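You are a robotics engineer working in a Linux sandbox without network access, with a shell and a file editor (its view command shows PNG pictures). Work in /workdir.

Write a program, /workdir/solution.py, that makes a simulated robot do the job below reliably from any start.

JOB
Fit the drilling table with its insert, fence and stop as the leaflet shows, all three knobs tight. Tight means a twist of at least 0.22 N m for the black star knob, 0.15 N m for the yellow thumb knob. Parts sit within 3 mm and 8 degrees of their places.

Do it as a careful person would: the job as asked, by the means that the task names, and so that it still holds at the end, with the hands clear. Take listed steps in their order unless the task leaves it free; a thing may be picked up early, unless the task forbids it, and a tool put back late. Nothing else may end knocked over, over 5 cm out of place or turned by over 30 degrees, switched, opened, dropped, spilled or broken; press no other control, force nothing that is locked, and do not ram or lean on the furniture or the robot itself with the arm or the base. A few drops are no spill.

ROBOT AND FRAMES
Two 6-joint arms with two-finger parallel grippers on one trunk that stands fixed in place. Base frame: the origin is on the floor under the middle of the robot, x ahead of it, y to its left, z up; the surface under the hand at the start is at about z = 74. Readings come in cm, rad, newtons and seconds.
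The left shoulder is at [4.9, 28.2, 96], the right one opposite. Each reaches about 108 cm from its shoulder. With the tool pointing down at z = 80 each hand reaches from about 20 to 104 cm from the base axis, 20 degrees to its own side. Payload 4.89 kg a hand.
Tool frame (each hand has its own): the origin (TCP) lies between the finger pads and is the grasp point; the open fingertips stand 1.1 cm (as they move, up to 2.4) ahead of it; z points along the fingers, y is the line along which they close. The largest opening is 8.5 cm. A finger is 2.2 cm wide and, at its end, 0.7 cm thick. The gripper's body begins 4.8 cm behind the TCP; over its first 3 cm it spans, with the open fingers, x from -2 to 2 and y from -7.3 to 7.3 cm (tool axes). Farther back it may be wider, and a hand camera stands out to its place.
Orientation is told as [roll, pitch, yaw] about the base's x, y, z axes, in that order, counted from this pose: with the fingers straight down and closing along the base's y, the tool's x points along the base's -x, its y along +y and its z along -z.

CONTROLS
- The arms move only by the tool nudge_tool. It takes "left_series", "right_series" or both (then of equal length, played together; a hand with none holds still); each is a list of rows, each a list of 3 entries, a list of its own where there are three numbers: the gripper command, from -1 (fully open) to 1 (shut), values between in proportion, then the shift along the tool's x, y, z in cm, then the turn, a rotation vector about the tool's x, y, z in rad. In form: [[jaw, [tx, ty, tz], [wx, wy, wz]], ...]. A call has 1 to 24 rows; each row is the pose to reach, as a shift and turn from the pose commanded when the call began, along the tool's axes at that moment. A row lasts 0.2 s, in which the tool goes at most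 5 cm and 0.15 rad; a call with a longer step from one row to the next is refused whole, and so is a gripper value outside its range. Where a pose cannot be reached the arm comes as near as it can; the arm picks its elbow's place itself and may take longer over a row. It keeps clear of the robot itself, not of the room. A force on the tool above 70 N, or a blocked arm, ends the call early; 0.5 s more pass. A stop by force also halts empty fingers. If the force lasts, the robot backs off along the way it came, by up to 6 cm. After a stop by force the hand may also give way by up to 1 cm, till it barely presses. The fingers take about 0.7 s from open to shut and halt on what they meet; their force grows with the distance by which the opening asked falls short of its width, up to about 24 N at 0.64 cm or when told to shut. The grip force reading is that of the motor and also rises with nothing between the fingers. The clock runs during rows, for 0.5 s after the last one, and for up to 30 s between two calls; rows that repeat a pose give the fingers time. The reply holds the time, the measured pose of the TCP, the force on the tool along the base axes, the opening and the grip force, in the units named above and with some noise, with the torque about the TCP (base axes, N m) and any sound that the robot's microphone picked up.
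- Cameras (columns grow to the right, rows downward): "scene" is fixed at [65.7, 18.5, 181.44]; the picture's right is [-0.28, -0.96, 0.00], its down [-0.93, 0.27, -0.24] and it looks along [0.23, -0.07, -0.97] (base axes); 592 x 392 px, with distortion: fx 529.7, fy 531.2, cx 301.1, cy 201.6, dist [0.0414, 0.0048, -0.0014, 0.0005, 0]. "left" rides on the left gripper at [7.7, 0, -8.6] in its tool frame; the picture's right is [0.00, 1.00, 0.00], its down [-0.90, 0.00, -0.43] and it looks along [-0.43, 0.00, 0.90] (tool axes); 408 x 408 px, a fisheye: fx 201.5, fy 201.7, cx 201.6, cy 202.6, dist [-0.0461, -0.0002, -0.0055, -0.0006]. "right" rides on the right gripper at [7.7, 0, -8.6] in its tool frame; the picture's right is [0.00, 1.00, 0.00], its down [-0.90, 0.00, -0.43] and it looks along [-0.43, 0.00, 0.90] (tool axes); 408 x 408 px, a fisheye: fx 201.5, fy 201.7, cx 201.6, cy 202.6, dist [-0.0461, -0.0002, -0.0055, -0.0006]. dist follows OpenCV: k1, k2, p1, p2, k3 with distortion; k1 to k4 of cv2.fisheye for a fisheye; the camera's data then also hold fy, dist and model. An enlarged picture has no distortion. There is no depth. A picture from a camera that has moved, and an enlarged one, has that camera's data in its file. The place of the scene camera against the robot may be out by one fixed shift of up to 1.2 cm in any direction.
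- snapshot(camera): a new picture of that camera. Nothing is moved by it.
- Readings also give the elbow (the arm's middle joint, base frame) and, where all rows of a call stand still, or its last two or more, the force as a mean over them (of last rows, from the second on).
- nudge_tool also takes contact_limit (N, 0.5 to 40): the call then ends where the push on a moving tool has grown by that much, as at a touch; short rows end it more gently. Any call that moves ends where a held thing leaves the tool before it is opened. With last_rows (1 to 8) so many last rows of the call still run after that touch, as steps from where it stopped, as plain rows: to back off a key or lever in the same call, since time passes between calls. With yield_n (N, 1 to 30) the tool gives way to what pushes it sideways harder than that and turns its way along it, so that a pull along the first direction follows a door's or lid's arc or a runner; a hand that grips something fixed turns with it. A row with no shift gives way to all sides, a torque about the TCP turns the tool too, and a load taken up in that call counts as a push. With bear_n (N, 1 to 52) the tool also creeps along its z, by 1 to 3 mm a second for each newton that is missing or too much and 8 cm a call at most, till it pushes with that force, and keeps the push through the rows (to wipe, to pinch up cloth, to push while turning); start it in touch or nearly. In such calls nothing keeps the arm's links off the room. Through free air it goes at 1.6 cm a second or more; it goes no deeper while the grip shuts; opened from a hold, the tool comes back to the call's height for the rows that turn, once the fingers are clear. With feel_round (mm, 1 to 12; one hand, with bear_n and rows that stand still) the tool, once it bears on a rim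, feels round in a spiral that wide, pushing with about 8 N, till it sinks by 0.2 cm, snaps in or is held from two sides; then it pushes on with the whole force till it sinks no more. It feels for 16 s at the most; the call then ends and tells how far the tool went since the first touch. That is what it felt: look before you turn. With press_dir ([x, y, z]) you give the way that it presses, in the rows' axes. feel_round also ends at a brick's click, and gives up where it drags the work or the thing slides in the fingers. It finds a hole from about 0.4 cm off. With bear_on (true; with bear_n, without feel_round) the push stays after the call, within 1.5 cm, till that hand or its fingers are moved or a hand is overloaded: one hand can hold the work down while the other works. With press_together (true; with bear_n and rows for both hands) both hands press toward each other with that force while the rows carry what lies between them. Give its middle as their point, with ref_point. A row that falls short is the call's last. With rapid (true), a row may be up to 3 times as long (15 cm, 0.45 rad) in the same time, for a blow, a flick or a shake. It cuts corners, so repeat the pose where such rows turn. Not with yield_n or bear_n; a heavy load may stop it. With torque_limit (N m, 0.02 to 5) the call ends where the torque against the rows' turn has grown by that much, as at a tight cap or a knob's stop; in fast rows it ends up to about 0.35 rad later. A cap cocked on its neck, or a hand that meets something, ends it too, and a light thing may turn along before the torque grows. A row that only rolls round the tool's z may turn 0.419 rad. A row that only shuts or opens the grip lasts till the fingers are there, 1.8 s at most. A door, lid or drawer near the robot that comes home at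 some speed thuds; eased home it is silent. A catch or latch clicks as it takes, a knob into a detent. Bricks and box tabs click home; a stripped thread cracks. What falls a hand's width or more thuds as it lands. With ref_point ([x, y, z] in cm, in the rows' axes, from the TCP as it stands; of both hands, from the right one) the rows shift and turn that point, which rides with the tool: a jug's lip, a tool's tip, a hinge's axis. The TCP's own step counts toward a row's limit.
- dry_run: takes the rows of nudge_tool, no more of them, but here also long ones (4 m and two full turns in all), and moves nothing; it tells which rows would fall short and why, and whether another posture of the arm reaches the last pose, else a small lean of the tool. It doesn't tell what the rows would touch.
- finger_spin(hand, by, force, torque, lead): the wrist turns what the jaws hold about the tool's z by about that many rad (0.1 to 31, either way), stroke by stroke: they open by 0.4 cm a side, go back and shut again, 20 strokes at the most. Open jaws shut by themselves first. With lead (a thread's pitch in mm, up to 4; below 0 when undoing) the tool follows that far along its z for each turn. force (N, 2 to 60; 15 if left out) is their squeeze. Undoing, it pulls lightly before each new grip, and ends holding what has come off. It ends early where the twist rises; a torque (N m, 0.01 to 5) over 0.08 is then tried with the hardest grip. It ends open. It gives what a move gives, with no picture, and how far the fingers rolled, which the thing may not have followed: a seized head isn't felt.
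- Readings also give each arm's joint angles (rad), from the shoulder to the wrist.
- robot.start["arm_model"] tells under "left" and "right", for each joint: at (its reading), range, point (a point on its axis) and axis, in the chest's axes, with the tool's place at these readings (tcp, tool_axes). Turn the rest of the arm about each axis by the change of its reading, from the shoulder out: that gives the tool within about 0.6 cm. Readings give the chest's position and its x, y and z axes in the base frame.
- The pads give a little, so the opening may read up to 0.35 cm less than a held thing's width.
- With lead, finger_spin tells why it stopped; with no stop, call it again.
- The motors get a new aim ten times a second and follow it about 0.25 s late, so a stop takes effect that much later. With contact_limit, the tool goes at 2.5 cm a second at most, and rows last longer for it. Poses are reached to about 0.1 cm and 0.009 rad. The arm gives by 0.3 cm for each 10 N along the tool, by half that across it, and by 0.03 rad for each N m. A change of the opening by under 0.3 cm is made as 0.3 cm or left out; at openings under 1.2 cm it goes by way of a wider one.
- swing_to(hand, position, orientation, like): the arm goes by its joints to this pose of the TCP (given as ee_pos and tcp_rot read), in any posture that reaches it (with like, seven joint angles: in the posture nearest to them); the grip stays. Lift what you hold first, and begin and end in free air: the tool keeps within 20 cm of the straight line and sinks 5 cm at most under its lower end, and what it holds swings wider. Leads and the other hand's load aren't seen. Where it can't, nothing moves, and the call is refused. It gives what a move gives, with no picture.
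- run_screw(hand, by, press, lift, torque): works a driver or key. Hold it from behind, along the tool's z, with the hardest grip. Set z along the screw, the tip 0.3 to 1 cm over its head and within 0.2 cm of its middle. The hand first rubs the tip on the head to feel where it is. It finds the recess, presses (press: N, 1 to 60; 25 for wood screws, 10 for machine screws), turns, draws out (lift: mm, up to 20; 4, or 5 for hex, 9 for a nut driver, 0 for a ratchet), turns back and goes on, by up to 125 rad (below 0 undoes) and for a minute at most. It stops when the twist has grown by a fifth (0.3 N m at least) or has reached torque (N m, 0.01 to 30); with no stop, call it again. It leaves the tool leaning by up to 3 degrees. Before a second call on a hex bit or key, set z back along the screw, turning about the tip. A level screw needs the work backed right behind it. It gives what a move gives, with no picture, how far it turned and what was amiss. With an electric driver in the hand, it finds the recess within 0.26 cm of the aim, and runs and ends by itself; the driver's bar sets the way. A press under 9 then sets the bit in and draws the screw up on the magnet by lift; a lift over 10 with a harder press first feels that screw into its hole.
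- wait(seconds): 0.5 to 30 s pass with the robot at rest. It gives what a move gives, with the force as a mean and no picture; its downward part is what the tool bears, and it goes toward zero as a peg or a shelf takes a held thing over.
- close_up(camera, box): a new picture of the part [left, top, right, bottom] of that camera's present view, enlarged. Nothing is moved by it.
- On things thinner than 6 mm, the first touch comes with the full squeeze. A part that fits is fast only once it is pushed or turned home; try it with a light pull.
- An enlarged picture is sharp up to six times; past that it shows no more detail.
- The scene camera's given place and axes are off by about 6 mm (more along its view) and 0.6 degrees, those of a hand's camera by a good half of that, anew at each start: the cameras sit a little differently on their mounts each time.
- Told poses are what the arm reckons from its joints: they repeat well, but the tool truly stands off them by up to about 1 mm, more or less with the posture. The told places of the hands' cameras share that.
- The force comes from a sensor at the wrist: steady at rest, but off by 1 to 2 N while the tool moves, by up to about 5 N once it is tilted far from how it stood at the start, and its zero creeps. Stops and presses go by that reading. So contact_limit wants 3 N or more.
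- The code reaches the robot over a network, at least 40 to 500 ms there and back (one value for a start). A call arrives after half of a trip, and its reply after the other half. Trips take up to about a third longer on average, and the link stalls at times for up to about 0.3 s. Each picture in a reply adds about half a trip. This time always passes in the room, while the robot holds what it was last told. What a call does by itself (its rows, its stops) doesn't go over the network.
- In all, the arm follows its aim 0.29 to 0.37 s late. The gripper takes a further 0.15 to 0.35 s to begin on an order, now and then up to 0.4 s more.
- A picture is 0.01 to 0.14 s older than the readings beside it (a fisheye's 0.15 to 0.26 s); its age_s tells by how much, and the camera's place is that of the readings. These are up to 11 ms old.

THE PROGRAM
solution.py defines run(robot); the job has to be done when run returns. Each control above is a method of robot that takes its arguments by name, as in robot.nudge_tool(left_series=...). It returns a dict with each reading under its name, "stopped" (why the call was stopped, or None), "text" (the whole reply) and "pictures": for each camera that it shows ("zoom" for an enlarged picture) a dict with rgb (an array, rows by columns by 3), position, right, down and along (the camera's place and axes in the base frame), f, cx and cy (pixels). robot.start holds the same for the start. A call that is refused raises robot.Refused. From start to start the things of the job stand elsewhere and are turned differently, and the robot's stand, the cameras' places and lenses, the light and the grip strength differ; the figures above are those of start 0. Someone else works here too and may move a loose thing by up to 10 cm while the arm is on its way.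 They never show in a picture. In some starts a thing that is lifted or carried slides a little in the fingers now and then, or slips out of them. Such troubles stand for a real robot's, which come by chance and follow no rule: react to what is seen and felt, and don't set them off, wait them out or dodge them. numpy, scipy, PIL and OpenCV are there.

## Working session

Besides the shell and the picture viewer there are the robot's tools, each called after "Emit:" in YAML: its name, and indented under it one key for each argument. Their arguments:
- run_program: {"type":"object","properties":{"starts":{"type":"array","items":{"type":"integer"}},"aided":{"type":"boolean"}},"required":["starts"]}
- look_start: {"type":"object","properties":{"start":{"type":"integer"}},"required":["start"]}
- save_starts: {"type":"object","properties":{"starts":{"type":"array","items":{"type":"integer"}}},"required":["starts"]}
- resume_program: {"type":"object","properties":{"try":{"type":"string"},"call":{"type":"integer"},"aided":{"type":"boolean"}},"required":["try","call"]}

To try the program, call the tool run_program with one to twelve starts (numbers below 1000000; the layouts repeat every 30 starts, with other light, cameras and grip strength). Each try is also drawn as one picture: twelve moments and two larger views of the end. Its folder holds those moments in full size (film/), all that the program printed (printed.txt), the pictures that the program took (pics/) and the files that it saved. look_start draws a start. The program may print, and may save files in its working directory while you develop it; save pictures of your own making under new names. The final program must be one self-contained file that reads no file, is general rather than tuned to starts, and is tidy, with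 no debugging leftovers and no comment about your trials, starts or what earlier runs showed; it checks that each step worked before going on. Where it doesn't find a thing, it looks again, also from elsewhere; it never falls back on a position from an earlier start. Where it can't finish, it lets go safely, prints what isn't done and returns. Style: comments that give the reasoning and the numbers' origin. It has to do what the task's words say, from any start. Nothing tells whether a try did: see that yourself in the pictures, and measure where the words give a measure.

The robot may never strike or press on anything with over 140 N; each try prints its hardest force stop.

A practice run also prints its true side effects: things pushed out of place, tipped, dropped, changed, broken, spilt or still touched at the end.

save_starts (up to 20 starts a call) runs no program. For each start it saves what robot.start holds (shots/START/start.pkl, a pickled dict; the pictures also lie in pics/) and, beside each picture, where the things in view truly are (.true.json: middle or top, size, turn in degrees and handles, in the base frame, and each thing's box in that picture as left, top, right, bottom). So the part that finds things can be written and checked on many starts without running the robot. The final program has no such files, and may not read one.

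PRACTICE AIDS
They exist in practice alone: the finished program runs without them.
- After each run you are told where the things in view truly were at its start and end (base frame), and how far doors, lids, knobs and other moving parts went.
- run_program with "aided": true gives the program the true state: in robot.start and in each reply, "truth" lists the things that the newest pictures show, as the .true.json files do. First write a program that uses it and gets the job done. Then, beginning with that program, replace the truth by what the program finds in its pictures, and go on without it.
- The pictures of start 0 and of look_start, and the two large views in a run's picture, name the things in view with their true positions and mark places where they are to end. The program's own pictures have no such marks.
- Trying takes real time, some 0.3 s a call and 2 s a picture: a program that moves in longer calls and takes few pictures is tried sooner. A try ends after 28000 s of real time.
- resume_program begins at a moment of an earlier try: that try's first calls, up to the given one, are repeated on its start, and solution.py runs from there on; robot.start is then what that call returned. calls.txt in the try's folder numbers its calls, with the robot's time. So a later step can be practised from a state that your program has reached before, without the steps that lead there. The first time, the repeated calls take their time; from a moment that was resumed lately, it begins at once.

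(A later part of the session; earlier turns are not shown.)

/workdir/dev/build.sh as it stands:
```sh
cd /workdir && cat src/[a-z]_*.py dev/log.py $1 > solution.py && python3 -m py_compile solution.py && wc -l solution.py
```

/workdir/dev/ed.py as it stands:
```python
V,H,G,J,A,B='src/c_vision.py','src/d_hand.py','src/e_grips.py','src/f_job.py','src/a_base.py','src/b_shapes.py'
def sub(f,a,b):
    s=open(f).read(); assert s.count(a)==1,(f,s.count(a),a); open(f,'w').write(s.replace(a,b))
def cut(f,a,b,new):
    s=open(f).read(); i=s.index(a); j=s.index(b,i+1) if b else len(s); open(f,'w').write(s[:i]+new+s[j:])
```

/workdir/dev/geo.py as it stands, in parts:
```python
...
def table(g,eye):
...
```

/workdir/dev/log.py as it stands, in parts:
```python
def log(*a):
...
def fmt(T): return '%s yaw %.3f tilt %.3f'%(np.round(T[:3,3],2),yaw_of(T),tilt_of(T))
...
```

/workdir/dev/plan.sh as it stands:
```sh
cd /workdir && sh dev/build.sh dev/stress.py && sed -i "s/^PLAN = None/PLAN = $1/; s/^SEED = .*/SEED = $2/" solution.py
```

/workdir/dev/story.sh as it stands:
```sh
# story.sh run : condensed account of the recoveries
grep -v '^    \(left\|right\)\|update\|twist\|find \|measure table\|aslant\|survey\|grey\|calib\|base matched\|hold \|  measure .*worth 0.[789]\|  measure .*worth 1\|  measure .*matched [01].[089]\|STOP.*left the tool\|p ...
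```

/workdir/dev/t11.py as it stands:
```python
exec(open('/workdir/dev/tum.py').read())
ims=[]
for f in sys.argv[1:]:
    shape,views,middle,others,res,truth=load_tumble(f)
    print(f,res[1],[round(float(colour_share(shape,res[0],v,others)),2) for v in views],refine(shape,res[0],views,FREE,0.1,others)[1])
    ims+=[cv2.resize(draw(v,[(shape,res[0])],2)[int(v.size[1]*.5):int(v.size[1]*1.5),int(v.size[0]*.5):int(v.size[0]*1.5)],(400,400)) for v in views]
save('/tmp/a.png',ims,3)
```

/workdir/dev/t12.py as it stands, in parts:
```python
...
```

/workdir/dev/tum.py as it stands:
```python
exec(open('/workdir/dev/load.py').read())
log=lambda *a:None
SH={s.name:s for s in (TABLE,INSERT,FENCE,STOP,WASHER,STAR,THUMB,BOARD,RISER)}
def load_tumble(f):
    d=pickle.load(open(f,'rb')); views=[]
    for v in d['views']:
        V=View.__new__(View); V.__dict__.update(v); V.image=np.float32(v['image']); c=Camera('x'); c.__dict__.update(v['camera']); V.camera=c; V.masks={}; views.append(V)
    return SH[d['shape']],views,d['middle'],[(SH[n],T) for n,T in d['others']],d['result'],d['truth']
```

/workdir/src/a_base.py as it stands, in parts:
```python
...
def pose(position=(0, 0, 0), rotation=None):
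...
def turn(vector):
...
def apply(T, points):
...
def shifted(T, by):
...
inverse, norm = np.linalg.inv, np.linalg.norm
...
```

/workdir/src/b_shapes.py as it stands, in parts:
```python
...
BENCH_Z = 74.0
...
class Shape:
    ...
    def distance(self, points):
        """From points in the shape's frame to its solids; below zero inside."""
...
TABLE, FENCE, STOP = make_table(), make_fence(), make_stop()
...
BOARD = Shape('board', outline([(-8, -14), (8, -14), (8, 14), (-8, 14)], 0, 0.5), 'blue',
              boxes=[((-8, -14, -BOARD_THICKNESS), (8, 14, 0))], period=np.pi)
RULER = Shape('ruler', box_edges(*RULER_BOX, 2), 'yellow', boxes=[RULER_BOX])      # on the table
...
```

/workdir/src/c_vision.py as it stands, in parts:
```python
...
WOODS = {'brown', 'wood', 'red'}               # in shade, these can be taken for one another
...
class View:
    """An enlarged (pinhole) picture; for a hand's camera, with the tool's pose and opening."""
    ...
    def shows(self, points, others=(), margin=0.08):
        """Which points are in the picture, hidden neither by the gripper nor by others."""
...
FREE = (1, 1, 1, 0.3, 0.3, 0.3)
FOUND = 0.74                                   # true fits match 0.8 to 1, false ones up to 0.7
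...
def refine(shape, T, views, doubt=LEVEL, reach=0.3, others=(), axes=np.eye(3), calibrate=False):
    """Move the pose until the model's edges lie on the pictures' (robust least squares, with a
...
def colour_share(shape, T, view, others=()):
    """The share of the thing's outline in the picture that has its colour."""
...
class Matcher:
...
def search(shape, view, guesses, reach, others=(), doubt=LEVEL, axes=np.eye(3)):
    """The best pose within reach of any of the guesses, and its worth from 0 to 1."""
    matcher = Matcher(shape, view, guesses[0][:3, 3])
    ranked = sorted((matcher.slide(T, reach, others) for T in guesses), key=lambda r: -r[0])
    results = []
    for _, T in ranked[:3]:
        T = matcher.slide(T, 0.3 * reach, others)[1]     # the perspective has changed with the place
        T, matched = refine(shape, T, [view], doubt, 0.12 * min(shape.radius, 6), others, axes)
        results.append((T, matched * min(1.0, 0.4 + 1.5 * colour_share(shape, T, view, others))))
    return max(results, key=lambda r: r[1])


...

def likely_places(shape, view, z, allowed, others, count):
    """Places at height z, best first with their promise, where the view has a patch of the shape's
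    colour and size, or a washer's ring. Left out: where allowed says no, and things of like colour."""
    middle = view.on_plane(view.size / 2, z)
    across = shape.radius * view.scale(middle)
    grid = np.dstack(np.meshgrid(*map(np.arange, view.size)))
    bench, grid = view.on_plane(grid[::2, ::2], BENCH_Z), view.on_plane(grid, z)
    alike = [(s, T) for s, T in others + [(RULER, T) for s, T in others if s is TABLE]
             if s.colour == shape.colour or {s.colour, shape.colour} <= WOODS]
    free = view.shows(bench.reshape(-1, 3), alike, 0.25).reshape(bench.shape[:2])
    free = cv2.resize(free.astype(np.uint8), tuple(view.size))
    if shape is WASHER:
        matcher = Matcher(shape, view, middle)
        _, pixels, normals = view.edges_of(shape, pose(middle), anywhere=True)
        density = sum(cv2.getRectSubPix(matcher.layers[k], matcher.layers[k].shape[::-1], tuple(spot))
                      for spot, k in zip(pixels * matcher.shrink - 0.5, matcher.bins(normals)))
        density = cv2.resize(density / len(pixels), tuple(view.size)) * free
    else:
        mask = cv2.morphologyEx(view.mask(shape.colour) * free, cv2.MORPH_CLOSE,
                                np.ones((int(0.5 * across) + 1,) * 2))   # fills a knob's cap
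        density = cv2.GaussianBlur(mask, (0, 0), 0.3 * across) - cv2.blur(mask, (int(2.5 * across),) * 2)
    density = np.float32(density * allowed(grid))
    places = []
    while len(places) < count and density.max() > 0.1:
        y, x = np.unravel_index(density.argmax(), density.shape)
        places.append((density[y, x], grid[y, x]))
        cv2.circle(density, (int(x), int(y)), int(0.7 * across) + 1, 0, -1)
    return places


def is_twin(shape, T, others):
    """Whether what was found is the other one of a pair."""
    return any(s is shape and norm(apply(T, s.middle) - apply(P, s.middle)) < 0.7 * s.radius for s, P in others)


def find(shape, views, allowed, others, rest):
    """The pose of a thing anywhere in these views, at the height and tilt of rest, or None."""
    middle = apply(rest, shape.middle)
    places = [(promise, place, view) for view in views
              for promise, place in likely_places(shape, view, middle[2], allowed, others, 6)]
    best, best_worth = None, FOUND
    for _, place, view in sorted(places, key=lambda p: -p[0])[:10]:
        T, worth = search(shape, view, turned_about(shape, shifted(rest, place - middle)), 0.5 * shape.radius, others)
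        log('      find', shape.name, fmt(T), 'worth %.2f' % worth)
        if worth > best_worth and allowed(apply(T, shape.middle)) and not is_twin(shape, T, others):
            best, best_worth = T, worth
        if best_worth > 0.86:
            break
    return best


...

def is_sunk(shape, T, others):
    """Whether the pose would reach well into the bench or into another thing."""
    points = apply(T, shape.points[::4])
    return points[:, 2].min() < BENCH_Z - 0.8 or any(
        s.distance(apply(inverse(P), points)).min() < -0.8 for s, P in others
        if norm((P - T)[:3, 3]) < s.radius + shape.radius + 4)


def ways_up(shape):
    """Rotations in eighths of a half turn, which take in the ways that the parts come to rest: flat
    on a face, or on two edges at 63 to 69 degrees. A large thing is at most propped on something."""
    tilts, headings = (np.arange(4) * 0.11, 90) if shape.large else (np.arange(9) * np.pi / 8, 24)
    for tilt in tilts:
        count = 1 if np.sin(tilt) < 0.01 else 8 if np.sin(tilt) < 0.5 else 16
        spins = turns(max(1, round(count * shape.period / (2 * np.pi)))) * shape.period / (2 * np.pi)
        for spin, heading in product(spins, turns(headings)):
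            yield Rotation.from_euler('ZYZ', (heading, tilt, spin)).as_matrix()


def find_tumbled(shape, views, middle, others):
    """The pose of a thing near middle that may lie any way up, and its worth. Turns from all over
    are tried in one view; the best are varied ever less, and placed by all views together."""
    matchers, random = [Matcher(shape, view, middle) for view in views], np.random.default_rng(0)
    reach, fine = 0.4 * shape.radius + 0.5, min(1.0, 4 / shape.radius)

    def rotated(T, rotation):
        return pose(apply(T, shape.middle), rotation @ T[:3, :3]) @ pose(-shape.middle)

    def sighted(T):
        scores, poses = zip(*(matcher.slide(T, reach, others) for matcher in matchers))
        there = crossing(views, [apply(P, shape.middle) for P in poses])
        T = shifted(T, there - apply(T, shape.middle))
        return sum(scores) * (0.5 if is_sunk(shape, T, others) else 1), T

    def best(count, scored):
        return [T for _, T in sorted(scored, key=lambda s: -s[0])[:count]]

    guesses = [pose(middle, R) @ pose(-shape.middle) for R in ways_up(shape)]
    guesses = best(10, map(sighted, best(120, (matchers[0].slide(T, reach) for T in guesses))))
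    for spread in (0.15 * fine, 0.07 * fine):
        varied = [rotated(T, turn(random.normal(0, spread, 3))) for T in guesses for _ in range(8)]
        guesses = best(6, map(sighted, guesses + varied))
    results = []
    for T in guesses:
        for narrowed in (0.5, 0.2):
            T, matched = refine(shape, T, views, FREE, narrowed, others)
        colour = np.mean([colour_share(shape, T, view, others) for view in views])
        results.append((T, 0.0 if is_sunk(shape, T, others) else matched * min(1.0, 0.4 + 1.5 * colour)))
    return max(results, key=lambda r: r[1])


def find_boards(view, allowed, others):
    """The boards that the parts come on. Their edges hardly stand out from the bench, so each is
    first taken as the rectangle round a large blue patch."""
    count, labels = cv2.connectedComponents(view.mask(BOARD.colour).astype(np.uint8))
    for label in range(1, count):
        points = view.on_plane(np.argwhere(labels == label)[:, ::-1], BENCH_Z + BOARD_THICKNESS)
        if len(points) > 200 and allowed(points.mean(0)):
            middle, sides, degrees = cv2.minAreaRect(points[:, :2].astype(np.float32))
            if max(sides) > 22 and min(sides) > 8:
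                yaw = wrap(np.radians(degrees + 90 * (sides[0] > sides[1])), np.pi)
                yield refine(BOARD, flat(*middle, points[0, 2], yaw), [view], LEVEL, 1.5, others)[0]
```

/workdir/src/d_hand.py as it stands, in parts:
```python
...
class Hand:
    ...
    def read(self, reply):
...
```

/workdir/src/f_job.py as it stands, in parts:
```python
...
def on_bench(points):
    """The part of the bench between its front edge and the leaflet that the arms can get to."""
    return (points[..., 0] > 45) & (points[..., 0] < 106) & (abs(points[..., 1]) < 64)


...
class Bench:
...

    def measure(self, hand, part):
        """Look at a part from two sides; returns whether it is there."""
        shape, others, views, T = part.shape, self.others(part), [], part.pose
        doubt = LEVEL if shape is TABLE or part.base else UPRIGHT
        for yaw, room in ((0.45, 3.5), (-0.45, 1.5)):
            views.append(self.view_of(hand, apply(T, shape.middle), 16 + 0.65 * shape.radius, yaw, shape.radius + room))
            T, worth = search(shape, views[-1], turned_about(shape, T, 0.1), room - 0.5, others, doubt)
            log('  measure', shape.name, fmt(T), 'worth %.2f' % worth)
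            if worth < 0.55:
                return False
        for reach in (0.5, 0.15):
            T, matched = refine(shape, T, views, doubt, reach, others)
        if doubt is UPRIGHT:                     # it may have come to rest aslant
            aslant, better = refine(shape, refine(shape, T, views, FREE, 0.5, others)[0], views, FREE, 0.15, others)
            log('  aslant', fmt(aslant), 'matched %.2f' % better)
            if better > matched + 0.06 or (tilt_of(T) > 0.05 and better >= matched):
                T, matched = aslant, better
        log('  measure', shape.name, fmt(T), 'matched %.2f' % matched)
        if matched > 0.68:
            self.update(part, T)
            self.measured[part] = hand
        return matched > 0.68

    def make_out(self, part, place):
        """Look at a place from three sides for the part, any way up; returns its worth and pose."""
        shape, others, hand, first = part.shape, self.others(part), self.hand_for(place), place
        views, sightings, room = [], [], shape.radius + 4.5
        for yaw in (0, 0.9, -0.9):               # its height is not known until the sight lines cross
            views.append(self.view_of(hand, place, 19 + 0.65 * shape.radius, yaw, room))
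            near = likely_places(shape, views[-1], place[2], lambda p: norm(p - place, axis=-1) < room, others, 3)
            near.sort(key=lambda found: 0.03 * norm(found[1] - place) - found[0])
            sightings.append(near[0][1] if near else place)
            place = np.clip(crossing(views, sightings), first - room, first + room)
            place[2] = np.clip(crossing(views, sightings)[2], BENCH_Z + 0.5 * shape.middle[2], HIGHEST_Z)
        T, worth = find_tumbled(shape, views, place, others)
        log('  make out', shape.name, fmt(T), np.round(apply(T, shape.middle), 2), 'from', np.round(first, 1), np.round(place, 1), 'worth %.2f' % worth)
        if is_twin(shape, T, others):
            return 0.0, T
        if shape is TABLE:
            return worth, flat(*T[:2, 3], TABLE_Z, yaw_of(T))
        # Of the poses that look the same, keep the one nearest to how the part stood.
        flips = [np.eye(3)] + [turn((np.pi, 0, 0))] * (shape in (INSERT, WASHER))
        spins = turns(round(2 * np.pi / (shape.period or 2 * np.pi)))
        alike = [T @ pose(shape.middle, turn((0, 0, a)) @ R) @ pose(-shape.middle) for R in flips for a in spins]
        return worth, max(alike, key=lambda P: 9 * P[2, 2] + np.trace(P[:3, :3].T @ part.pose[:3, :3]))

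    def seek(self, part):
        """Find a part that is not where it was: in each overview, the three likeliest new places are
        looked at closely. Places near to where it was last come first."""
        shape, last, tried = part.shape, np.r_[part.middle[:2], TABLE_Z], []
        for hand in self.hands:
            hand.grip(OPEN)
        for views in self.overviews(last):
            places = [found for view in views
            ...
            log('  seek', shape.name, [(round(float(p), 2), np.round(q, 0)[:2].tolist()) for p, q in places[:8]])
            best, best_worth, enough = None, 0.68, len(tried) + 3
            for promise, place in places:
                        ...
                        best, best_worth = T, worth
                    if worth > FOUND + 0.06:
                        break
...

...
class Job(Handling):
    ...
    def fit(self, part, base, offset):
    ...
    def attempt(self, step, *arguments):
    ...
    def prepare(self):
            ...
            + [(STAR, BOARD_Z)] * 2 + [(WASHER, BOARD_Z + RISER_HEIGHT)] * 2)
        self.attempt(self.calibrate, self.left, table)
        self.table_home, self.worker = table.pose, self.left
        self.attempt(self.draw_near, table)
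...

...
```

View /tmp/a.png

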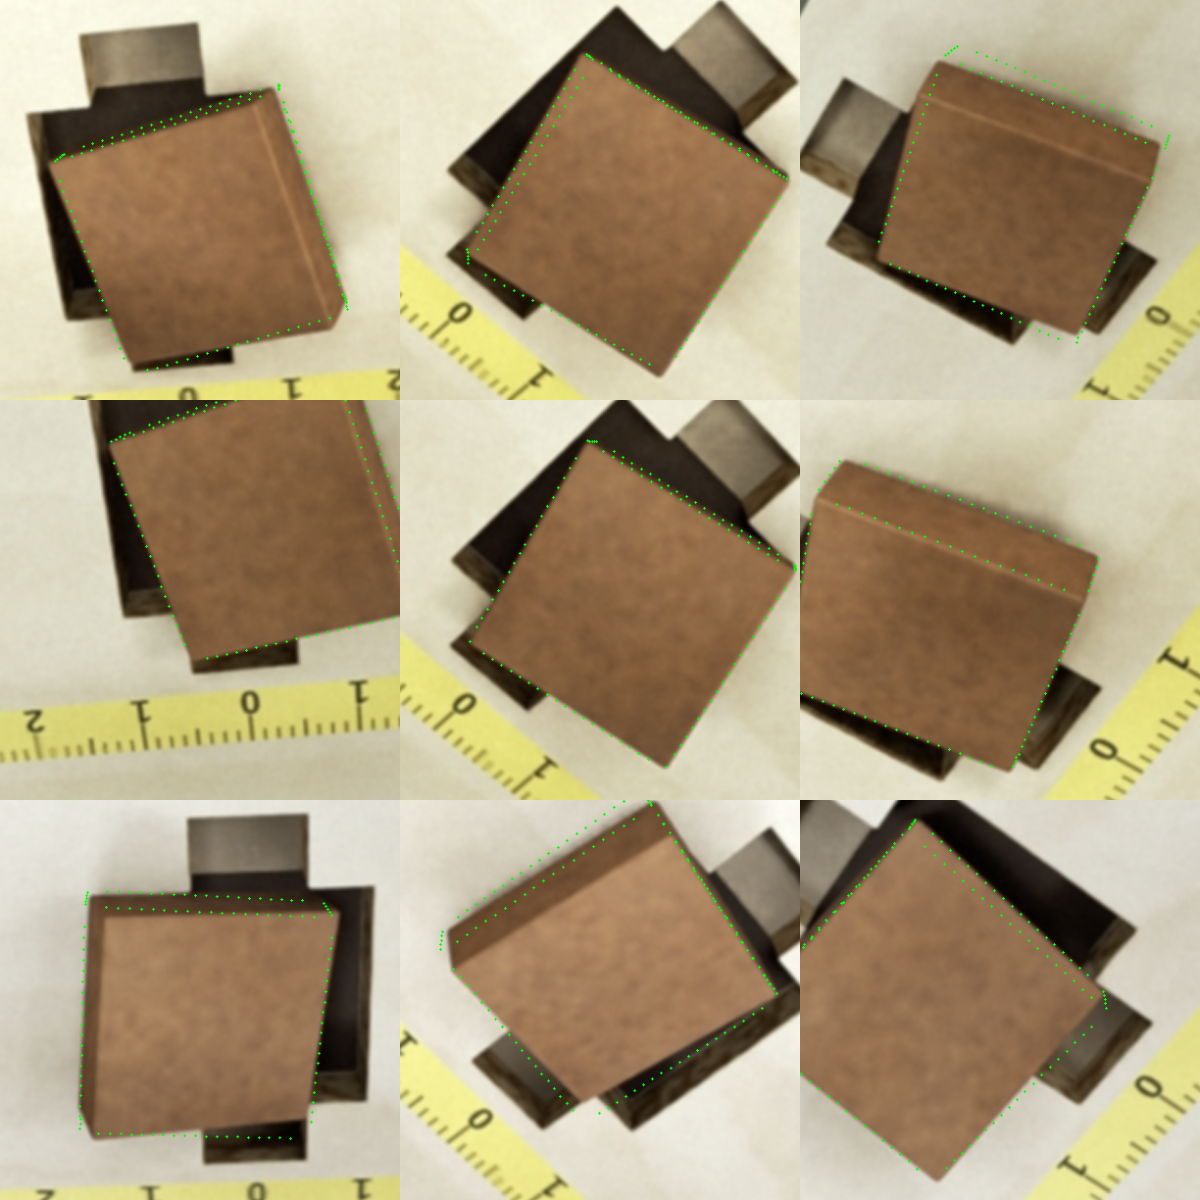

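```bash
cd /workdir && cat > /tmp/e.py <<'EOF'
exec(open('dev/ed.py').read())
cut(V,'''def is_sunk(''','''def ways_up''','''def can_rest(shape, T, others):
    """Not if the pose floats, or reaches well into the bench or another thing. The margins allow for
    things that only the scene camera has placed."""
    points = apply(T, shape.points[::4])
    gap = min([points[:, 2].min() - BENCH_Z] + [s.distance(apply(inverse(P), points)).min() for s, P in others
                                                if norm((P - T)[:3, 3]) < s.radius + shape.radius + 6])
    return -0.8 < gap < 1.3


''')
cut(V,'''def is_twin(''','''def find(''','''def is_another(shape, T, others):
    """Whether what was found is mostly some other thing of like colour, such as its twin."""
    core = apply(T, shape.core)
    return any(np.mean(s.distance(apply(inverse(P), core)) < 0.15) > 0.35 for s, P in alike(shape, others))


''')
sub(V,'''def likely_places(''','''def alike(shape, others):
    return [(s, T) for s, T in others + [(RULER, T) for s, T in others if s is TABLE]
            if s.colour == shape.colour or {s.colour, shape.colour} <= WOODS]


def likely_places(''')
cut(V,'''    alike = [(s, T) for s, T in others + [''','''    free = cv2.resize''','''    free = view.shows(bench.reshape(-1, 3), alike(shape, others), 0.25).reshape(bench.shape[:2])
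''')
sub(V,"not is_twin(shape, T, others)","not is_another(shape, T, others)")
sub(V,"(0.5 if is_sunk(shape, T, others) else 1)","(1 if can_rest(shape, T, others) else 0.5)")
cut(V,'''    results = []
    for T in guesses:
        for narrowed''','''def find_boards''','''    worth, T = max(map(polished, guesses), key=lambda fit: fit[0])
    for _ in range(40):                          # tilted another way, a thing can have much the same outline
        if 0.45 < worth < 0.86:
            worth, T = max((worth, T), polished(varied(T, 0.3)), key=lambda fit: fit[0])
    return T, worth


''')
sub(V,'''    def rotated(T, rotation):
        return pose(apply(T, shape.middle), rotation @ T[:3, :3]) @ pose(-shape.middle)
''','''    def varied(T, spread):
        rotation = turn(random.normal(0, spread * min(1.0, 4 / shape.radius), 3))
        return pose(apply(T, shape.middle), rotation @ T[:3, :3]) @ pose(-shape.middle)
''')
sub(V,'''    reach, fine = 0.4 * shape.radius + 0.5, min(1.0, 4 / shape.radius)
''','''    reach = 0.4 * shape.radius + 0.5
''')
sub(V,'''    for spread in (0.15 * fine, 0.07 * fine):
        varied = [rotated(T, turn(random.normal(0, spread, 3))) for T in guesses for _ in range(8)]
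        guesses = best(6, map(sighted, guesses + varied))
''','''    for spread in (0.15, 0.07):
        guesses = best(6, map(sighted, guesses + [varied(T, spread) for T in guesses * 8]))
''')
sub(V,'''    def best(count, scored):''','''    def polished(T):
        for narrowed in (0.5, 0.2):
            T, matched = refine(shape, T, views, FREE, narrowed, others)
        colour = np.mean([colour_share(shape, T, view, others) for view in views])
        possible = can_rest(shape, T, others) and not is_another(shape, T, others)
        return matched * min(1.0, 0.4 + 1.5 * colour) * possible, T

    def best(count, scored):''')
sub(J,'''        if is_twin(shape, T, others):
            return 0.0, T
''','')
EOF
python3 /tmp/e.py; export OMP_NUM_THREADS=1; python3 dev/t12.py 0 2 '032*' > /tmp/o0 & python3 dev/t12.py 1 2 '032*' > /tmp/o1; wait; sort /tmp/o0 /tmp/o1 | cut -c10-
```

```text
43/tumble0132.pkl inser old 0.61 new 0.57 err 18.35 tilt 70/20 9s
43/tumble0141.pkl inser old 0.64 new 0.95 err 0.09 tilt 159/20 5s
43/tumble0150.pkl inser old 0.49 new 0.54 err 26.53 tilt 112/20 9s
43/tumble0165.pkl inser old 0.68 new 0.95 err 0.09 tilt 21/20 5s
43/tumble0174.pkl inser old 0.51 new 0.42 err 15.73 tilt 81/20 5s
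43/tumble0183.pkl inser old 0.91 new 0.91 err 0.08 tilt 21/20 4s
43/tumble0268.pkl inser old 0.57 new 0.56 err 17.93 tilt 72/23 9s
43/tumble0277.pkl inser old 0.96 new 0.96 err 0.09 tilt 155/23 5s
43/tumble0387.pkl inser old 0.60 new 0.56 err 24.04 tilt 110/27 8s
43/tumble0396.pkl inser old 0.96 new 0.96 err 0.03 tilt 27/27 5s
43/tumble0522.pkl inser old 0.62 new 0.56 err 19.67 tilt 109/0 8s
43/tumble0531.pkl inser old 0.98 new 0.98 err 0.05 tilt 0/0 5s
44/tumble0133.pkl inser old 0.99 new 0.99 err 0.11 tilt 0/0 5s
44/tumble0234.pkl inser old 0.94 new 0.94 err 0.11 tilt 9/9 5s
44/tumble0353.pkl inser old 0.98 new 0.98 err 0.10 tilt 180/0 4s
44/tumble0456.pkl inser old 0.97 new 0.97 err 0.10 tilt 180/0 4s
45/tumble0131.pkl inser old 0.93 new 0.93 err 0.06 tilt 21/21 4s
45/tumble0232.pkl inser old 0.82 new 0.98 err 0.07 tilt 180/0 4s
45/tumble0336.pkl inser old 0.66 new 0.96 err 0.06 tilt 161/19 4s
45/tumble0346.pkl inser old 0.42 new 0.61 err 21.16 tilt 110/19 8s
45/tumble0356.pkl inser old 0.66 new 0.61 err 2.00 tilt 160/19 8s
45/tumble0371.pkl inser old 0.59 new 0.62 err 2.25 tilt 159/19 7s
45/tumble0380.pkl inser old 0.44 new 0.96 err 0.08 tilt 161/19 4s
45/tumble0389.pkl inser old 0.65 new 0.93 err 0.06 tilt 161/19 4s
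45/tumble0402.pkl inser old 0.45 new 0.49 err 17.73 tilt 110/19 8s
45/tumble0414.pkl inser old 0.48 new 0.44 err 36.78 tilt 66/19 4s
45/tumble0423.pkl inser old 0.46 new 0.67 err 35.69 tilt 114/19 8s
45/tumble0438.pkl inser old 0.53 new 0.00 err 49.03 tilt 68/19 4s
45/tumble0448.pkl inser old 0.65 new 0.66 err 48.71 tilt 161/19 7s
45/tumble0459.pkl inser old 0.44 new 0.45 err 48.00 tilt 66/19 8s
45/tumble0471.pkl inser old 0.67 new 0.56 err 19.36 tilt 74/19 7s
45/tumble0480.pkl inser old 0.38 new 0.38 err 11.70 tilt 71/19 4s
45/tumble0489.pkl inser old 0.51 new 0.52 err 25.73 tilt 107/19 8s
45/tumble0509.pkl inser old 0.46 new 0.41 err 76.35 tilt 60/19 4s
45/tumble0521.pkl inser old 0.33 new 0.34 err 63.43 tilt 23/19 4s
45/tumble0530.pkl inser old 0.43 new 0.56 err 49.30 tilt 66/19 8s
45/tumble0539.pkl inser old 0.40 new 0.24 err 61.86 tilt 40/19 4s
45/tumble0552.pkl inser old 0.18 new 0.15 err 16.16 tilt 92/19 4s
45/tumble0563.pkl inser old 0.76 new 0.00 err 55.90 tilt 179/19 4s
45/tumble0595.pkl inser old 0.67 new 0.96 err 0.07 tilt 161/19 4s
45/tumble0604.pkl inser old 0.57 new 0.95 err 0.08 tilt 161/19 4s
45/tumble0614.pkl inser old 0.52 new 0.48 err 22.56 tilt 110/19 7s
45/tumble0633.pkl inser old 0.00 new 0.00 err 42.20 tilt 24/19 4s
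45/tumble0644.pkl inser old 0.80 new 0.81 err 56.20 tilt 24/19 7s
45/tumble0669.pkl inser old 0.97 new 0.97 err 0.08 tilt 19/19 4s
45/tumble0765.pkl inser old 0.90 new 0.89 err 0.09 tilt 158/23 4s
```

```bash
cd /workdir && cat > /tmp/t.py <<'EOF'
exec(open('/workdir/dev/tum.py').read())
for f in ('0644','0448'):
    shape,views,middle,others,res,truth=load_tumble('runs/032_start45/tumble%s.pkl'%f)
    T,w=find_tumbled(shape,views,middle,others); print(fmt(T),w)
    core=apply(T,shape.core)
    for s,P in others:
        if s in (FENCE,BOARD): print(s.name,fmt(P),np.mean(s.distance(apply(inverse(P),core))<0.15),np.mean(s.distance(apply(inverse(P),core))<0.5))
EOF
python3 /tmp/t.py;  python3 dev/t11.py runs/032_start45/tumble0644.pkl
```

```text
[95.42 50.68 74.43] yaw -3.114 tilt 0.423 0.8083832335329342
fence [90.1  40.98 74.9 ] yaw 0.008 tilt 0.000 0.325 0.575
board [ 90.58 -21.19  74.9 ] yaw -0.038 tilt 0.000 0.0 0.0
board [88.06 40.85 74.9 ] yaw 0.007 tilt 0.000 0.425 0.725
[94.98 40.74 75.66] yaw 1.493 tilt 2.818 0.6597222222222222
fence [90.1  40.98 74.9 ] yaw 0.008 tilt 0.000 0.25 0.525
board [ 90.58 -21.19  74.9 ] yaw -0.038 tilt 0.000 0.0 0.0
board [88.06 40.85 74.9 ] yaw 0.007 tilt 0.000 0.325 0.7
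runs/032_start45/tumble0644.pkl 0.8023952095808383 [1.0, 1.0, 1.0] 0.7964071856287425
```

View /tmp/a.png

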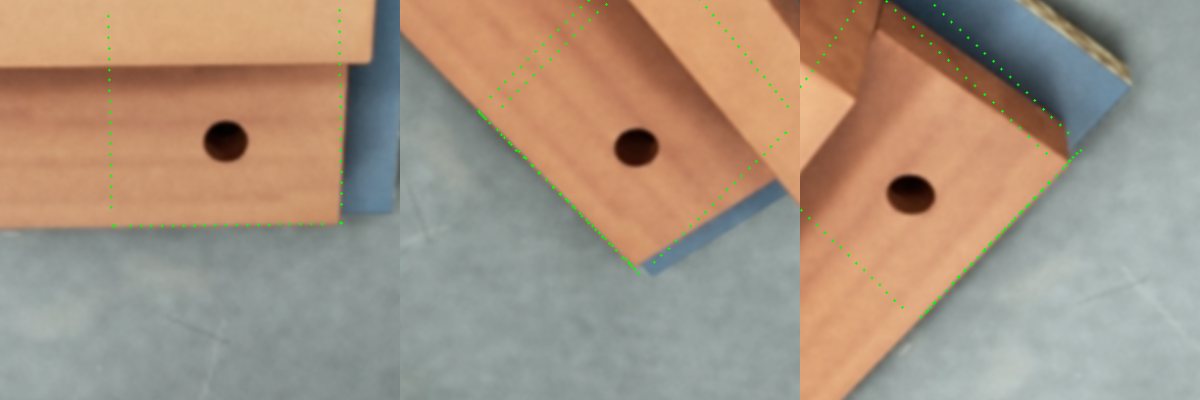

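```bash
cd /workdir && cat > /tmp/t.py <<'EOF'
import re,glob,numpy as np
for f in sorted(glob.glob('runs/02[2-8]*/log.txt'))[::2]:
    seen={}
    for l in open(f):
        m=re.match(r'  update (\w+).* by \[([^]]*)\]',l)
        if m and m[1] not in seen: seen[m[1]]=np.array(m[2].split(),float)[:2]
    if 'table' in seen: print(f[5:16],seen['table'].round(1),' '.join('%s%s'%(k[:2],(v-seen['table']).round(1)) for k,v in seen.items() if k!='table'))
EOF
python3 /tmp/t.py
```

```text
022_start10 [ 1.2 -0.9] in[ 0.1 -0.2] fe[-0.  -0.4] wa[0.1 0.2] st[0.1 0.2]
022_start12 [ 0.1 -0.7] in[-0.   0.1] fe[-0.1  0.1] wa[ 0.1 -0.1] st[ 0.2 -0.1] st[-0.1  0.1]
022_start14 [-2.2 -0.4] in[ 0.1 -0. ] fe[-0.  -0.1] wa[-0.1  0.1] st[0.1 0.1] st[ 0.1 -0.1]
022_start16 [ 0.7 -0.3] in[-0.1 -0. ] fe[-0.1 -0. ] wa[0.  0.2] st[0.1 0.2] st[-0.1 -0. ] th[0.2 0.2]
022_start18 [-0.7 -1.6] in[ 0.1 -0.2] fe[ 0.  -0.3] wa[-0.1  0.2] st[0.  0.3] st[ 0.1 -0.3] th[-0.1  0.3]
022_start8/ [-1.   0.3] in[ 0.2 -0.1] fe[ 0.2 -0.2] wa[-0.2  0.2] st[-0.2  0.2] st[ 0.3 -0.2] th[-0.3  0.3]
023_start10 [ 1.3 -0.9] in[ 0.  -0.2] fe[-0.  -0.4] wa[0.  0.2] st[0.  0.2] st[-0.  -0.4] th[0.1 0.2]
023_start14 [-2.2 -0.4] in[ 0.1 -0. ] fe[-0.  -0.1] wa[-0.   0.1] st[0.1 0.1] st[ 0.1 -0.1] th[-0.   0.1]
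023_start4/ [1.2 1.5] in[-0.1  0.3] fe[-0.1  0.3] wa[0.1 0. ] st[ 0.2 -0.1] st[-0.2  0.5] th[ 0.2 -0.1]
026_start30 [0.9 0. ] in[-0.2  0.1] fe[-0.2  0.2] wa[ 0.2 -0.1] st[ 0.2 -0.3] st[-0.3  0.2] th[ 0.4 -0.3]
026_start32 [0.1 0.7] in[-0.1  0.3] fe[-0.2  0.3] wa[0.3 0.1] st[ 0.5 -0.1] st[-0.2  0.4]
027_start34 [-0.5  1. ] in[0.1 0.3] fe[0.2 0.3] st[0.1 0.5]
027_start36 [0.8 1.6] in[0. 0.] fe[0. 0.] st[-0.1  0.1] th[0.1 0.4]
028_start38 [-1.2  0.7] in[0.  0.3] fe[0.1 0.3] wa[ 0.1 -0.1] st[ 0.1 -0.1]
028_start40 [ 0.2 -0.8] in[-0.1 -0.1] fe[-0.3 -0.2] wa[0.1 0.2] st[0.2 0.1] st[-0.2 -0.2] th[0.3 0.1]
```

```bash
cd /workdir && cat > /tmp/e.py <<'EOF'
exec(open('dev/ed.py').read())
sub(J,"(points[..., 0] > 45)","(points[..., 0] > 49.5)")
sub(J,'''    def measure(self, hand, part):''','''    def correct_scene(self, error):
        """The scene camera is out by up to 2.5 cm, and by much the same everywhere: move it, and all
        that only it has placed. A larger error means that the table was moved instead."""
        if norm(error) < 3:
            self.scene.mount = pose(error @ View(self.robot.start['pictures']['scene'], self.scene).told[:3, :3])
            for part in self.parts:
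                if part not in self.measured:
                    part.pose = shifted(part.pose, error)

    def measure(self, hand, part):''')
sub(J,'''        self.attempt(self.calibrate, self.left, table)
''','''        roughly = table.middle
        self.attempt(self.calibrate, self.left, table)
        self.correct_scene(table.middle - roughly)
''')
sub(J,"best, best_worth, enough = None, 0.68, len(tried) + 3","best, best_worth, enough = None, 0.7, len(tried) + 3")
sub(J,"if worth > FOUND + 0.06:","if worth > 0.83:")
EOF
python3 /tmp/e.py; sh dev/plan.sh "{'fence': 3, 'washer': 2}" 5
```

```text
1640 solution.py
```

Emit:
run_program:
  starts: [46,47,48,49]
  aided: true

```text
start 46: the program ran to its end; ended at 1322 s after 823 calls; force stops 0; side effects: none; picture: runs/033_start46/film.png
truly, at the start (base frame, cm): drilling table middle [86.1, 7.4, 76.7], turned -92.0 degrees; drilling insert middle [84.9, 34.2, 75.6], turned -105.0 degrees; drilling fence middle [94.3, 38.8, 78.1], turned -105.0 degrees; fence stop middle [88.8, 47.6, 77.5], turned -105.0 degrees; fence washer middle [89.4, -12.4, 75.8], turned -92.0 degrees; fence washer middle [96.4, -12.6, 75.8], turned -92.0 degrees; black star knob middle [96.2, -20.6, 76.9], turned -92.0 degrees; black star knob middle [90.0, -25.9, 76.9], turned -92.0 degrees; yellow thumb knob middle [95.8, -32.1, 76.3], turned -92.0 degrees; fence board middle [90.1, 40.0, 74.4], turned -105.0 degrees
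truly, at the end (base frame, cm): drilling table middle [65.0, 8.0, 76.7], turned -92.0 degrees; drilling insert middle [61.1, 8.1, 75.8], turned -92.0 degrees; drilling fence middle [70.4, 7.9, 79.7], turned -92.0 degrees; fence stop middle [88.8, 47.6, 77.5], turned -105.0 degrees; fence washer middle [83.3, -9.3, 74.1], turned -91.0 degrees; fence washer middle [71.8, 17.8, 78.1], turned -93.0 degrees; black star knob middle [96.2, -20.6, 76.9], turned -92.0 degrees; black star knob middle [90.0, -25.9, 76.9], turned -92.0 degrees; yellow thumb knob middle [95.8, -32.1, 76.3], turned -92.0 degrees
{'fence': 3, 'washer': 2}
Trying again: the fingers closed to 0.0 cm on the washer
Trying again: the fingers closed to 0.0 cm on the washer
Trying again: the fingers closed to 0.0 cm on the washer
Trying again: the fingers closed to 0.0 cm on the washer
Trying again: the fingers closed to 0.0 cm on the washer
Trying again: the fingers closed to 0.0 cm on the washer
Trying again: the fingers closed to 0.0 cm on the washer
Trying again: the fingers closed to 0.0 cm on the washer
Trying again: the fingers closed to 0.0 cm on the washer
Trying again: the fingers closed to 0.0 cm on the washer
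Trying again: the fingers closed to 0.0 cm on the washer
Stopped: trying again did not help. Not done: right washer, left star knob, right star knob, stop, thumb knob, table back in its place.

start 47: the program ran to its end; ended at 953 s after 548 calls; force stops 0; side effects: none; picture: runs/033_start47/film.png
truly, at the start (base frame, cm): drilling table middle [86.8, 7.2, 76.7], turned -85.0 degrees; drilling insert middle [88.9, 33.2, 75.6], turned -88.0 degrees; drilling fence middle [96.5, 40.4, 78.1], turned -88.0 degrees; fence stop middle [88.7, 47.2, 77.5], turned -88.0 degrees; fence washer middle [89.5, -12.5, 75.8], turned -90.0 degrees; fence washer middle [96.5, -12.5, 75.8], turned -90.0 degrees; black star knob middle [96.5, -20.5, 76.9], turned -90.0 degrees; black star knob middle [90.5, -26.0, 76.9], turned -90.0 degrees; yellow thumb knob middle [96.5, -32.0, 76.3], turned -90.0 degrees; knob board middle [93.0, -22.5, 74.8], turned -90.0 degrees
truly, at the end (base frame, cm): drilling table middle [65.1, 5.5, 76.7], turned -86.0 degrees; drilling insert middle [61.2, 5.1, 75.8], turned -86.0 degrees; drilling fence middle [70.5, 5.9, 79.7], turned -86.0 degrees; fence stop middle [88.7, 47.2, 77.5], turned -88.0 degrees; fence washer middle [70.8, 15.9, 78.1], turned -104.0 degrees; fence washer middle [72.3, -4.0, 78.1], turned -102.0 degrees; black star knob middle [96.5, -20.5, 76.9], turned -90.0 degrees; black star knob middle [90.5, -26.0, 76.9], turned -90.0 degrees; yellow thumb knob middle [96.5, -32.0, 76.3], turned -90.0 degrees
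{'fence': 3, 'washer': 2}

start 48: the program ran to its end; ended at 784 s after 350 calls; force stops 0; side effects: none; picture: runs/033_start48/film.png
truly, at the start (base frame, cm): drilling table middle [88.5, 7.9, 76.7], turned -87.0 degrees; drilling insert middle [89.3, 32.3, 75.6], turned -78.0 degrees; drilling fence middle [95.5, 40.8, 78.1], turned -78.0 degrees; fence stop middle [86.5, 46.1, 77.5], turned -78.0 degrees; fence washer middle [89.8, -12.1, 75.8], turned -90.0 degrees; fence washer middle [96.8, -12.2, 75.8], turned -90.0 degrees; black star knob middle [96.7, -20.2, 76.9], turned -90.0 degrees; black star knob middle [90.7, -25.6, 76.9], turned -90.0 degrees; yellow thumb knob middle [96.6, -31.7, 76.3], turned -90.0 degrees; fence board middle [91.3, 39.9, 74.4], turned -78.0 degrees
truly, at the end (base frame, cm): drilling table middle [65.1, 6.3, 76.7], turned -86.0 degrees; drilling insert middle [61.1, 6.0, 75.8], turned -86.0 degrees; drilling fence middle [81.7, 11.7, 74.9], turned -86.0 degrees; fence stop middle [86.5, 46.1, 77.5], turned -78.0 degrees; fence washer middle [89.8, -12.1, 75.8], turned -90.0 degrees; fence washer middle [96.8, -12.2, 75.8], turned -90.0 degrees; black star knob middle [96.7, -20.2, 76.9], turned -90.0 degrees; black star knob middle [90.7, -25.6, 76.9], turned -90.0 degrees; yellow thumb knob middle [96.6, -31.7, 76.3], turned -90.0 degrees
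{'fence': 3, 'washer': 2}
Stopped: the fence was not found again. Not done: fence, left washer, right washer, left star knob, right star knob, stop, thumb knob, table back in its place.

start 49: the program ran to its end; ended at 1369 s after 588 calls; force stops 0; side effects: none; picture: runs/033_start49/film.png
truly, at the start (base frame, cm): drilling table middle [90.3, 7.7, 76.7], turned -91.0 degrees; drilling insert middle [90.5, 33.0, 75.6], turned -83.0 degrees; drilling fence middle [97.4, 40.9, 78.1], turned -83.0 degrees; fence stop middle [88.9, 46.9, 77.5], turned -83.0 degrees; fence washer middle [88.7, -12.9, 75.8], turned -87.0 degrees; fence washer middle [95.7, -12.6, 75.8], turned -87.0 degrees; black star knob middle [96.1, -20.6, 76.9], turned -87.0 degrees; black star knob middle [90.3, -26.4, 76.9], turned -87.0 degrees; yellow thumb knob middle [96.6, -32.1, 76.3], turned -87.0 degrees; knob board middle [92.6, -22.8, 74.8], turned -87.0 degrees; fence board middle [93.1, 40.4, 74.4], turned -83.0 degrees
truly, at the end (base frame, cm): drilling table middle [65.0, 8.3, 76.7], turned -91.0 degrees; drilling insert middle [61.0, 8.4, 75.8], turned -92.0 degrees; drilling fence middle [79.8, 27.9, 77.1], turned -90.0 degrees; fence stop middle [88.9, 46.9, 77.5], turned -83.0 degrees; fence washer middle [88.7, -12.9, 75.8], turned -87.0 degrees; fence washer middle [95.7, -12.6, 75.8], turned -87.0 degrees; black star knob middle [96.1, -20.6, 76.9], turned -87.0 degrees; black star knob middle [90.3, -26.4, 76.9], turned -87.0 degrees; yellow thumb knob middle [96.6, -32.1, 76.3], turned -87.0 degrees
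{'fence': 3, 'washer': 2}
Trying again: the fence has moved
Trying again: the fence has moved
Trying again: the fence has moved
Trying again: the fence has moved
Trying again: the fence has moved
Trying again: the fence has moved
Trying again: the fence has moved
Trying again: the fence has moved
Trying again: the fence has moved
Stopped: the fence was not found again. Not done: fence, left washer, right washer, left star knob, right star knob, stop, thumb knob, table back in its place.
```

```bash
cd /workdir && sh dev/story.sh 033_start46 | cut -c1-110 | head -52; for s in 48 49; do echo; sh dev/story.sh 033_start$s | cut -c1-110 | head -34; done
```

```text
pick insert yaw 1.31 lean 0.00 tilt -0.00
  lowered insert 0 left 1.21 [0.027 0.027]
  lowered insert 1 left -0.01 [0.017 0.017]
pick fence yaw 1.31 lean 0.00 tilt -0.00
   TRUTH #143 drilling fence [84.6, 27.3, 78.1] -102.0 0
DROP fence at [76.82, 19.16, 85.83]
  make out fence  tilt 0.002 [84.59 27.35 76.96] from [83.1 21.5 76.5] worth 0.98
pick fence yaw 1.37 lean 0.00 tilt -0.00
   TRUTH #192 drilling fence [80.7, 16.3, 77.8] -72.0 12
DROP fence at [68.26, 7.94, 85.2]
  make out fence  tilt 0.203 [80.92 16.43 76.65] from [79.9 10.6 76.5] worth 0.97
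pick fence yaw 1.89 lean 0.00 tilt -0.20
   TRUTH #242 drilling fence [81.0, 16.6, 77.7] -68.0 11
DROP fence at [71.54, 10.56, 85.35]
  make out fence  tilt 0.183 [81.2  16.65 76.62] from [80.2 11.7 76.5] worth 1.00
pick fence yaw 1.95 lean 0.00 tilt -0.18
  lowered fence 0 left 0.05 [-0.014  0.007]
pick washer yaw -0.00 lean 0.20 tilt -0.20
   TRUTH #347 fence washer [96.4, -12.6, 77.4] -92.0 1
DROP washer at [89.08, -3.76, 80.07]
  make out washer  tilt 0.001 [ 96.42 -12.5   75.95] from [ 96.1 -12.4  76.5] worth 0.96
pick washer yaw 0.26 lean 0.20 tilt -0.20
   TRUTH #411 fence washer [77.9, 13.7, 74.1] -93.0 180
DROP washer at [71.35, 17.96, 84.78]
  make out washer  tilt 0.007 [77.88 13.65 74.2 ] from [77.5 13.6 76.5] worth 0.92
pick washer yaw -0.00 lean 0.00 tilt -0.01
  down to 0.45
  lowered washer 0 left 0.09 [ 0.038 -0.019]
pick washer yaw -0.00 lean 0.00 tilt -0.00
   TRUTH #512 fence washer [83.6, -9.1, 74.1] -94.0 0
DROP washer at [73.61, -3.26, 84.54]
  make out washer  tilt 0.019 [83.6  -9.05 74.25] from [83.  -8.5 76.5] worth 0.97
rescue washer cost 0.02 lean -0.10 2 to tilt 0.00
pick washer yaw -0.00 lean -0.10 tilt -0.12
  down to 0.55
RETRY the fingers closed to 0.0 cm on the washer
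rescue washer cost 0.04 lean 0.00 2 to tilt 0.00
pick washer yaw -0.00 lean 0.00 tilt -0.02
  down to 0.42
RETRY the fingers closed to 0.0 cm on the washer
rescue washer cost 0.02 lean -0.10 2 to tilt 0.00
pick washer yaw -0.00 lean -0.10 tilt -0.12
  down to 0.54
RETRY the fingers closed to 0.0 cm on the washer
rescue washer cost 0.02 lean -0.10 2 to tilt 0.00
pick washer yaw -0.00 lean -0.10 tilt -0.12
  down to 0.60
RETRY the fingers closed to 0.0 cm on the washer
rescue washer cost 0.02 lean -0.10 2 to tilt 0.00
pick washer yaw -0.00 lean -0.10 tilt -0.12
  down to 0.64
RETRY the fingers closed to 0.0 cm on the washer

pick insert yaw 0.22 lean 0.00 tilt -0.00
  lowered insert 0 left 0.30 [ 0.074 -0.041]
pick fence yaw 1.79 lean 0.00 tilt -0.00
   TRUTH #151 drilling fence [81.7, 11.7, 74.9] -86.0 137
DROP fence at [68.02, 6.57, 85.9]
  make out fence  tilt 0.272 [80.08 11.67 77.38] from [82.8 13.2 76.5] worth 0.56
  make out fence  tilt 0.430 [79.59 11.51 77.43] from [80.5  5.5 76.5] worth 0.60
  make out fence  tilt 0.300 [79.81 11.49 77.8 ] from [83.3 10.5 76.5] worth 0.59
  make out fence  tilt 0.326 [79.96 11.6  77.69] from [82.2 20.2 76.5] worth 0.60
  make out fence  tilt 0.297 [79.75 11.56 78.16] from [79.9 11.1 76.5] worth 0.64
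  make out fence  tilt 0.025 [80.02 11.61 77.2 ] from [80.9  1.1 76.5] worth 0.55
  make out fence  tilt 0.163 [44.4   1.86 77.64] from [51.1 15.6 76.5] worth 0.38
  make out fence  tilt 0.333 [79.78 11.5  78.18] from [79.6 23.4 76.5] worth 0.66
  make out fence  tilt 0.300 [79.91 11.6  77.79] from [80.2 17.3 76.5] worth 0.60
  make out fence  tilt 0.302 [79.74 11.51 78.15] from [81.2  7.6 76.5] worth 0.61
  make out fence  tilt 0.131 [44.58  7.04 76.93] from [49.5 17.3 76.5] worth 0.53
  make out fence  tilt 0.306 [80.4  11.51 76.61] from [71.7 18.9 76.5] worth 0.49
  make out fence  tilt 0.304 [ 88.73 -66.97  80.84] from [ 64.4 -58.9  76.5] worth 0.36
  make out fence  tilt 0.445 [ 91.47 -73.52  81.86] from [ 89.2 -58.3  76.5] worth 0.36
  make out fence  tilt 0.176 [ 82.79 -74.36  78.73] from [ 80.1 -56.6  76.5] worth 0.34
  make out fence  tilt 0.313 [ 69.58 -73.98  79.22] from [ 72.8 -56.   76.5] worth 0.34

pick insert yaw 1.69 lean 0.00 tilt -0.00
  lowered insert 0 left -0.03 [0.007 0.016]
pick fence yaw 1.69 lean 0.00 tilt -0.00
   TRUTH #152 drilling fence [79.8, 27.9, 77.1] -90.0 90
DROP fence at [77.11, 19.05, 85.91]
  make out fence  tilt 0.326 [81.46 28.   76.4 ] from [82.  22.7 76.5] worth 0.54
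  make out fence  tilt 0.052 [82.09 27.96 75.88] from [81.8 24.8 76.5] worth 0.56
  make out fence  tilt 0.485 [81.26 28.07 76.86] from [81.4 32.9 76.5] worth 0.51
  make out fence  tilt 0.461 [81.22 28.1  76.69] from [83.7 36.7 76.5] worth 0.55
  make out fence  tilt 0.657 [81.96 28.03 78.83] from [78.8 30.6 76.5] worth 0.68
  make out fence  tilt 0.364 [82.52 27.91 76.76] from [78.8 17.7 76.5] worth 0.78
  make out fence  tilt 0.468 [82.68 27.93 77.06] from [71.8 20.3 76.5] worth 0.54
  measure fence [79.54 27.59 75.88] yaw -0.001 tilt 0.364 matched 0.70
pick fence yaw 1.57 lean 0.00 tilt -0.36
  pregrasp matched 0.35
RETRY the fence has moved
  measure fence [79.5  27.15 76.05] yaw -0.002 tilt 0.364 worth 0.69
  measure fence [79.49 27.16 76.03] yaw -0.003 tilt 0.363 matched 0.73
pick fence yaw 1.57 lean 0.00 tilt -0.36
  pregrasp matched 0.27
RETRY the fence has moved
  measure fence [79.49 27.13 76.02] yaw -0.003 tilt 0.363 worth 0.65
  measure fence [79.47 27.1  76.06] yaw -0.002 tilt 0.363 matched 0.69
pick fence yaw 1.57 lean 0.00 tilt -0.36
  pregrasp matched 0.26
RETRY the fence has moved
  measure fence [79.5  27.57 75.95] yaw -0.003 tilt 0.363 worth 0.68
  measure fence [79.52 27.61 75.88] yaw -0.003 tilt 0.363 matched 0.69
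pick fence yaw 1.57 lean 0.00 tilt -0.36
  pregrasp matched 0.35
RETRY the fence has moved
  measure fence [79.52 27.75 75.96] yaw -0.002 tilt 0.363 worth 0.69
  measure fence [79.53 27.82 75.87] yaw -0.012 tilt 0.368 matched 0.72
pick fence yaw 1.56 lean 0.00 tilt -0.37
```

```bash
cd /workdir && cat > /tmp/t.py <<'EOF'
import re,glob,collections
picks=collections.Counter(); slips=collections.defaultdict(list)
for f in sorted(glob.glob('runs/0*/log.txt')):
    L=open(f).read().split('\n'); n=0
    for i,l in enumerate(L):
        m=re.match(r'pick (\w+)',l)
        if m: picks[m[1]]+=1; n+=1; last=i
        m=re.match(r'RETRY the (\w+).* slipped',l)
        if m and not any(x.startswith('DROP') for x in L[i-4:i]): 
            slips[m[1]].append(f[5:-8].replace('_start',':')+'#%d'%n)
print(picks)
for k,v in slips.items(): print(k,len(v),v)
EOF
python3 /tmp/t.py
```

```text
Counter({'star': 93, 'washer': 76, 'stop': 70, 'insert': 60, 'fence': 46, 'thumb': 34})
washer 1 ['026:32#8']
insert 1 ['032:44#3']
```

```bash
cd /workdir && grep -l 'slipped' runs/*/printed.txt runs/*/log.txt | tr '\n' ' '; echo; grep -H 'slipped' runs/0[01]*/printed.txt runs/02[0-5]*/printed.txt | cut -c6-; grep -B12 -m1 'RETRY the washer slipped' runs/026_start32/log.txt | cut -c1-150;  grep -c . runs/022_start9/log.txt; grep 'RETRY' runs/022*/log.txt | head
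```

```text
runs/023_start12/printed.txt runs/023_start14/printed.txt runs/023_start15/printed.txt runs/023_start4/printed.txt runs/026_start30/printed.txt runs/026_start31/printed.txt runs/026_start32/printed.txt runs/026_start33/printed.txt runs/032_start44/printed.txt runs/026_start30/log.txt runs/026_start31/log.txt runs/026_start32/log.txt runs/026_start33/log.txt runs/027_start34/log.txt runs/027_start35/log.txt runs/027_start36/log.txt runs/028_start37/log.txt runs/028_start38/log.txt runs/028_start39/log.txt runs/028_start40/log.txt runs/032_start44/log.txt runs/033_start46/log.txt runs/033_start47/log.txt runs/033_start48/log.txt runs/033_start49/log.txt 
023_start12/printed.txt:Trying again: the star knob slipped out of the fingers
023_start14/printed.txt:Trying again: the stop slipped out of the fingers
023_start15/printed.txt:Trying again: the insert slipped out of the fingers
023_start15/printed.txt:Trying again: the stop slipped out of the fingers
023_start4/printed.txt:Trying again: the star knob slipped out of the fingers
    right t=423.1 [ 96.39 -13.26  79.05] F [-0.4  0.2  1.2] gap 3.4  
    right t=426.1 [ 96.46 -13.2   77.56] F [-0.4  0.1  0.7] gap 3.4  {'contact_limit': 4}
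  down to -0.02
    right t=428.0 [ 96.46 -13.2   77.57] F [-0.4  0.2  0.9] gap 2.37  
   TRUTH #284 fence washer [96.7, -13.2, 77.4] -94.0 1
    right t=429.7 [ 96.44 -13.24  79.08] F [-0.3 -0.5 -0.3] gap 2.37  
  hold fits 0.98 0.99 [ 0.02  0.   -0.03] [-0.01  -0.006  0.002]
  hold washer [-0.02  0.05 -0.  ] [-0.    -0.002  0.   ] matched 0.98
   TRUTH #285 fence washer [87.0, -2.1, 74.1] -101.0 0
DROP washer at [75.94, 10.56, 84.77]
   STOP #287 nudge_tool the held thing left the tool
    right t=434.6 [75.94 10.56 84.77] F [ 0.1 -0.5  0.3] gap 3.84 the held thing left the tool 
RETRY the washer slipped out of the fingers
464
```

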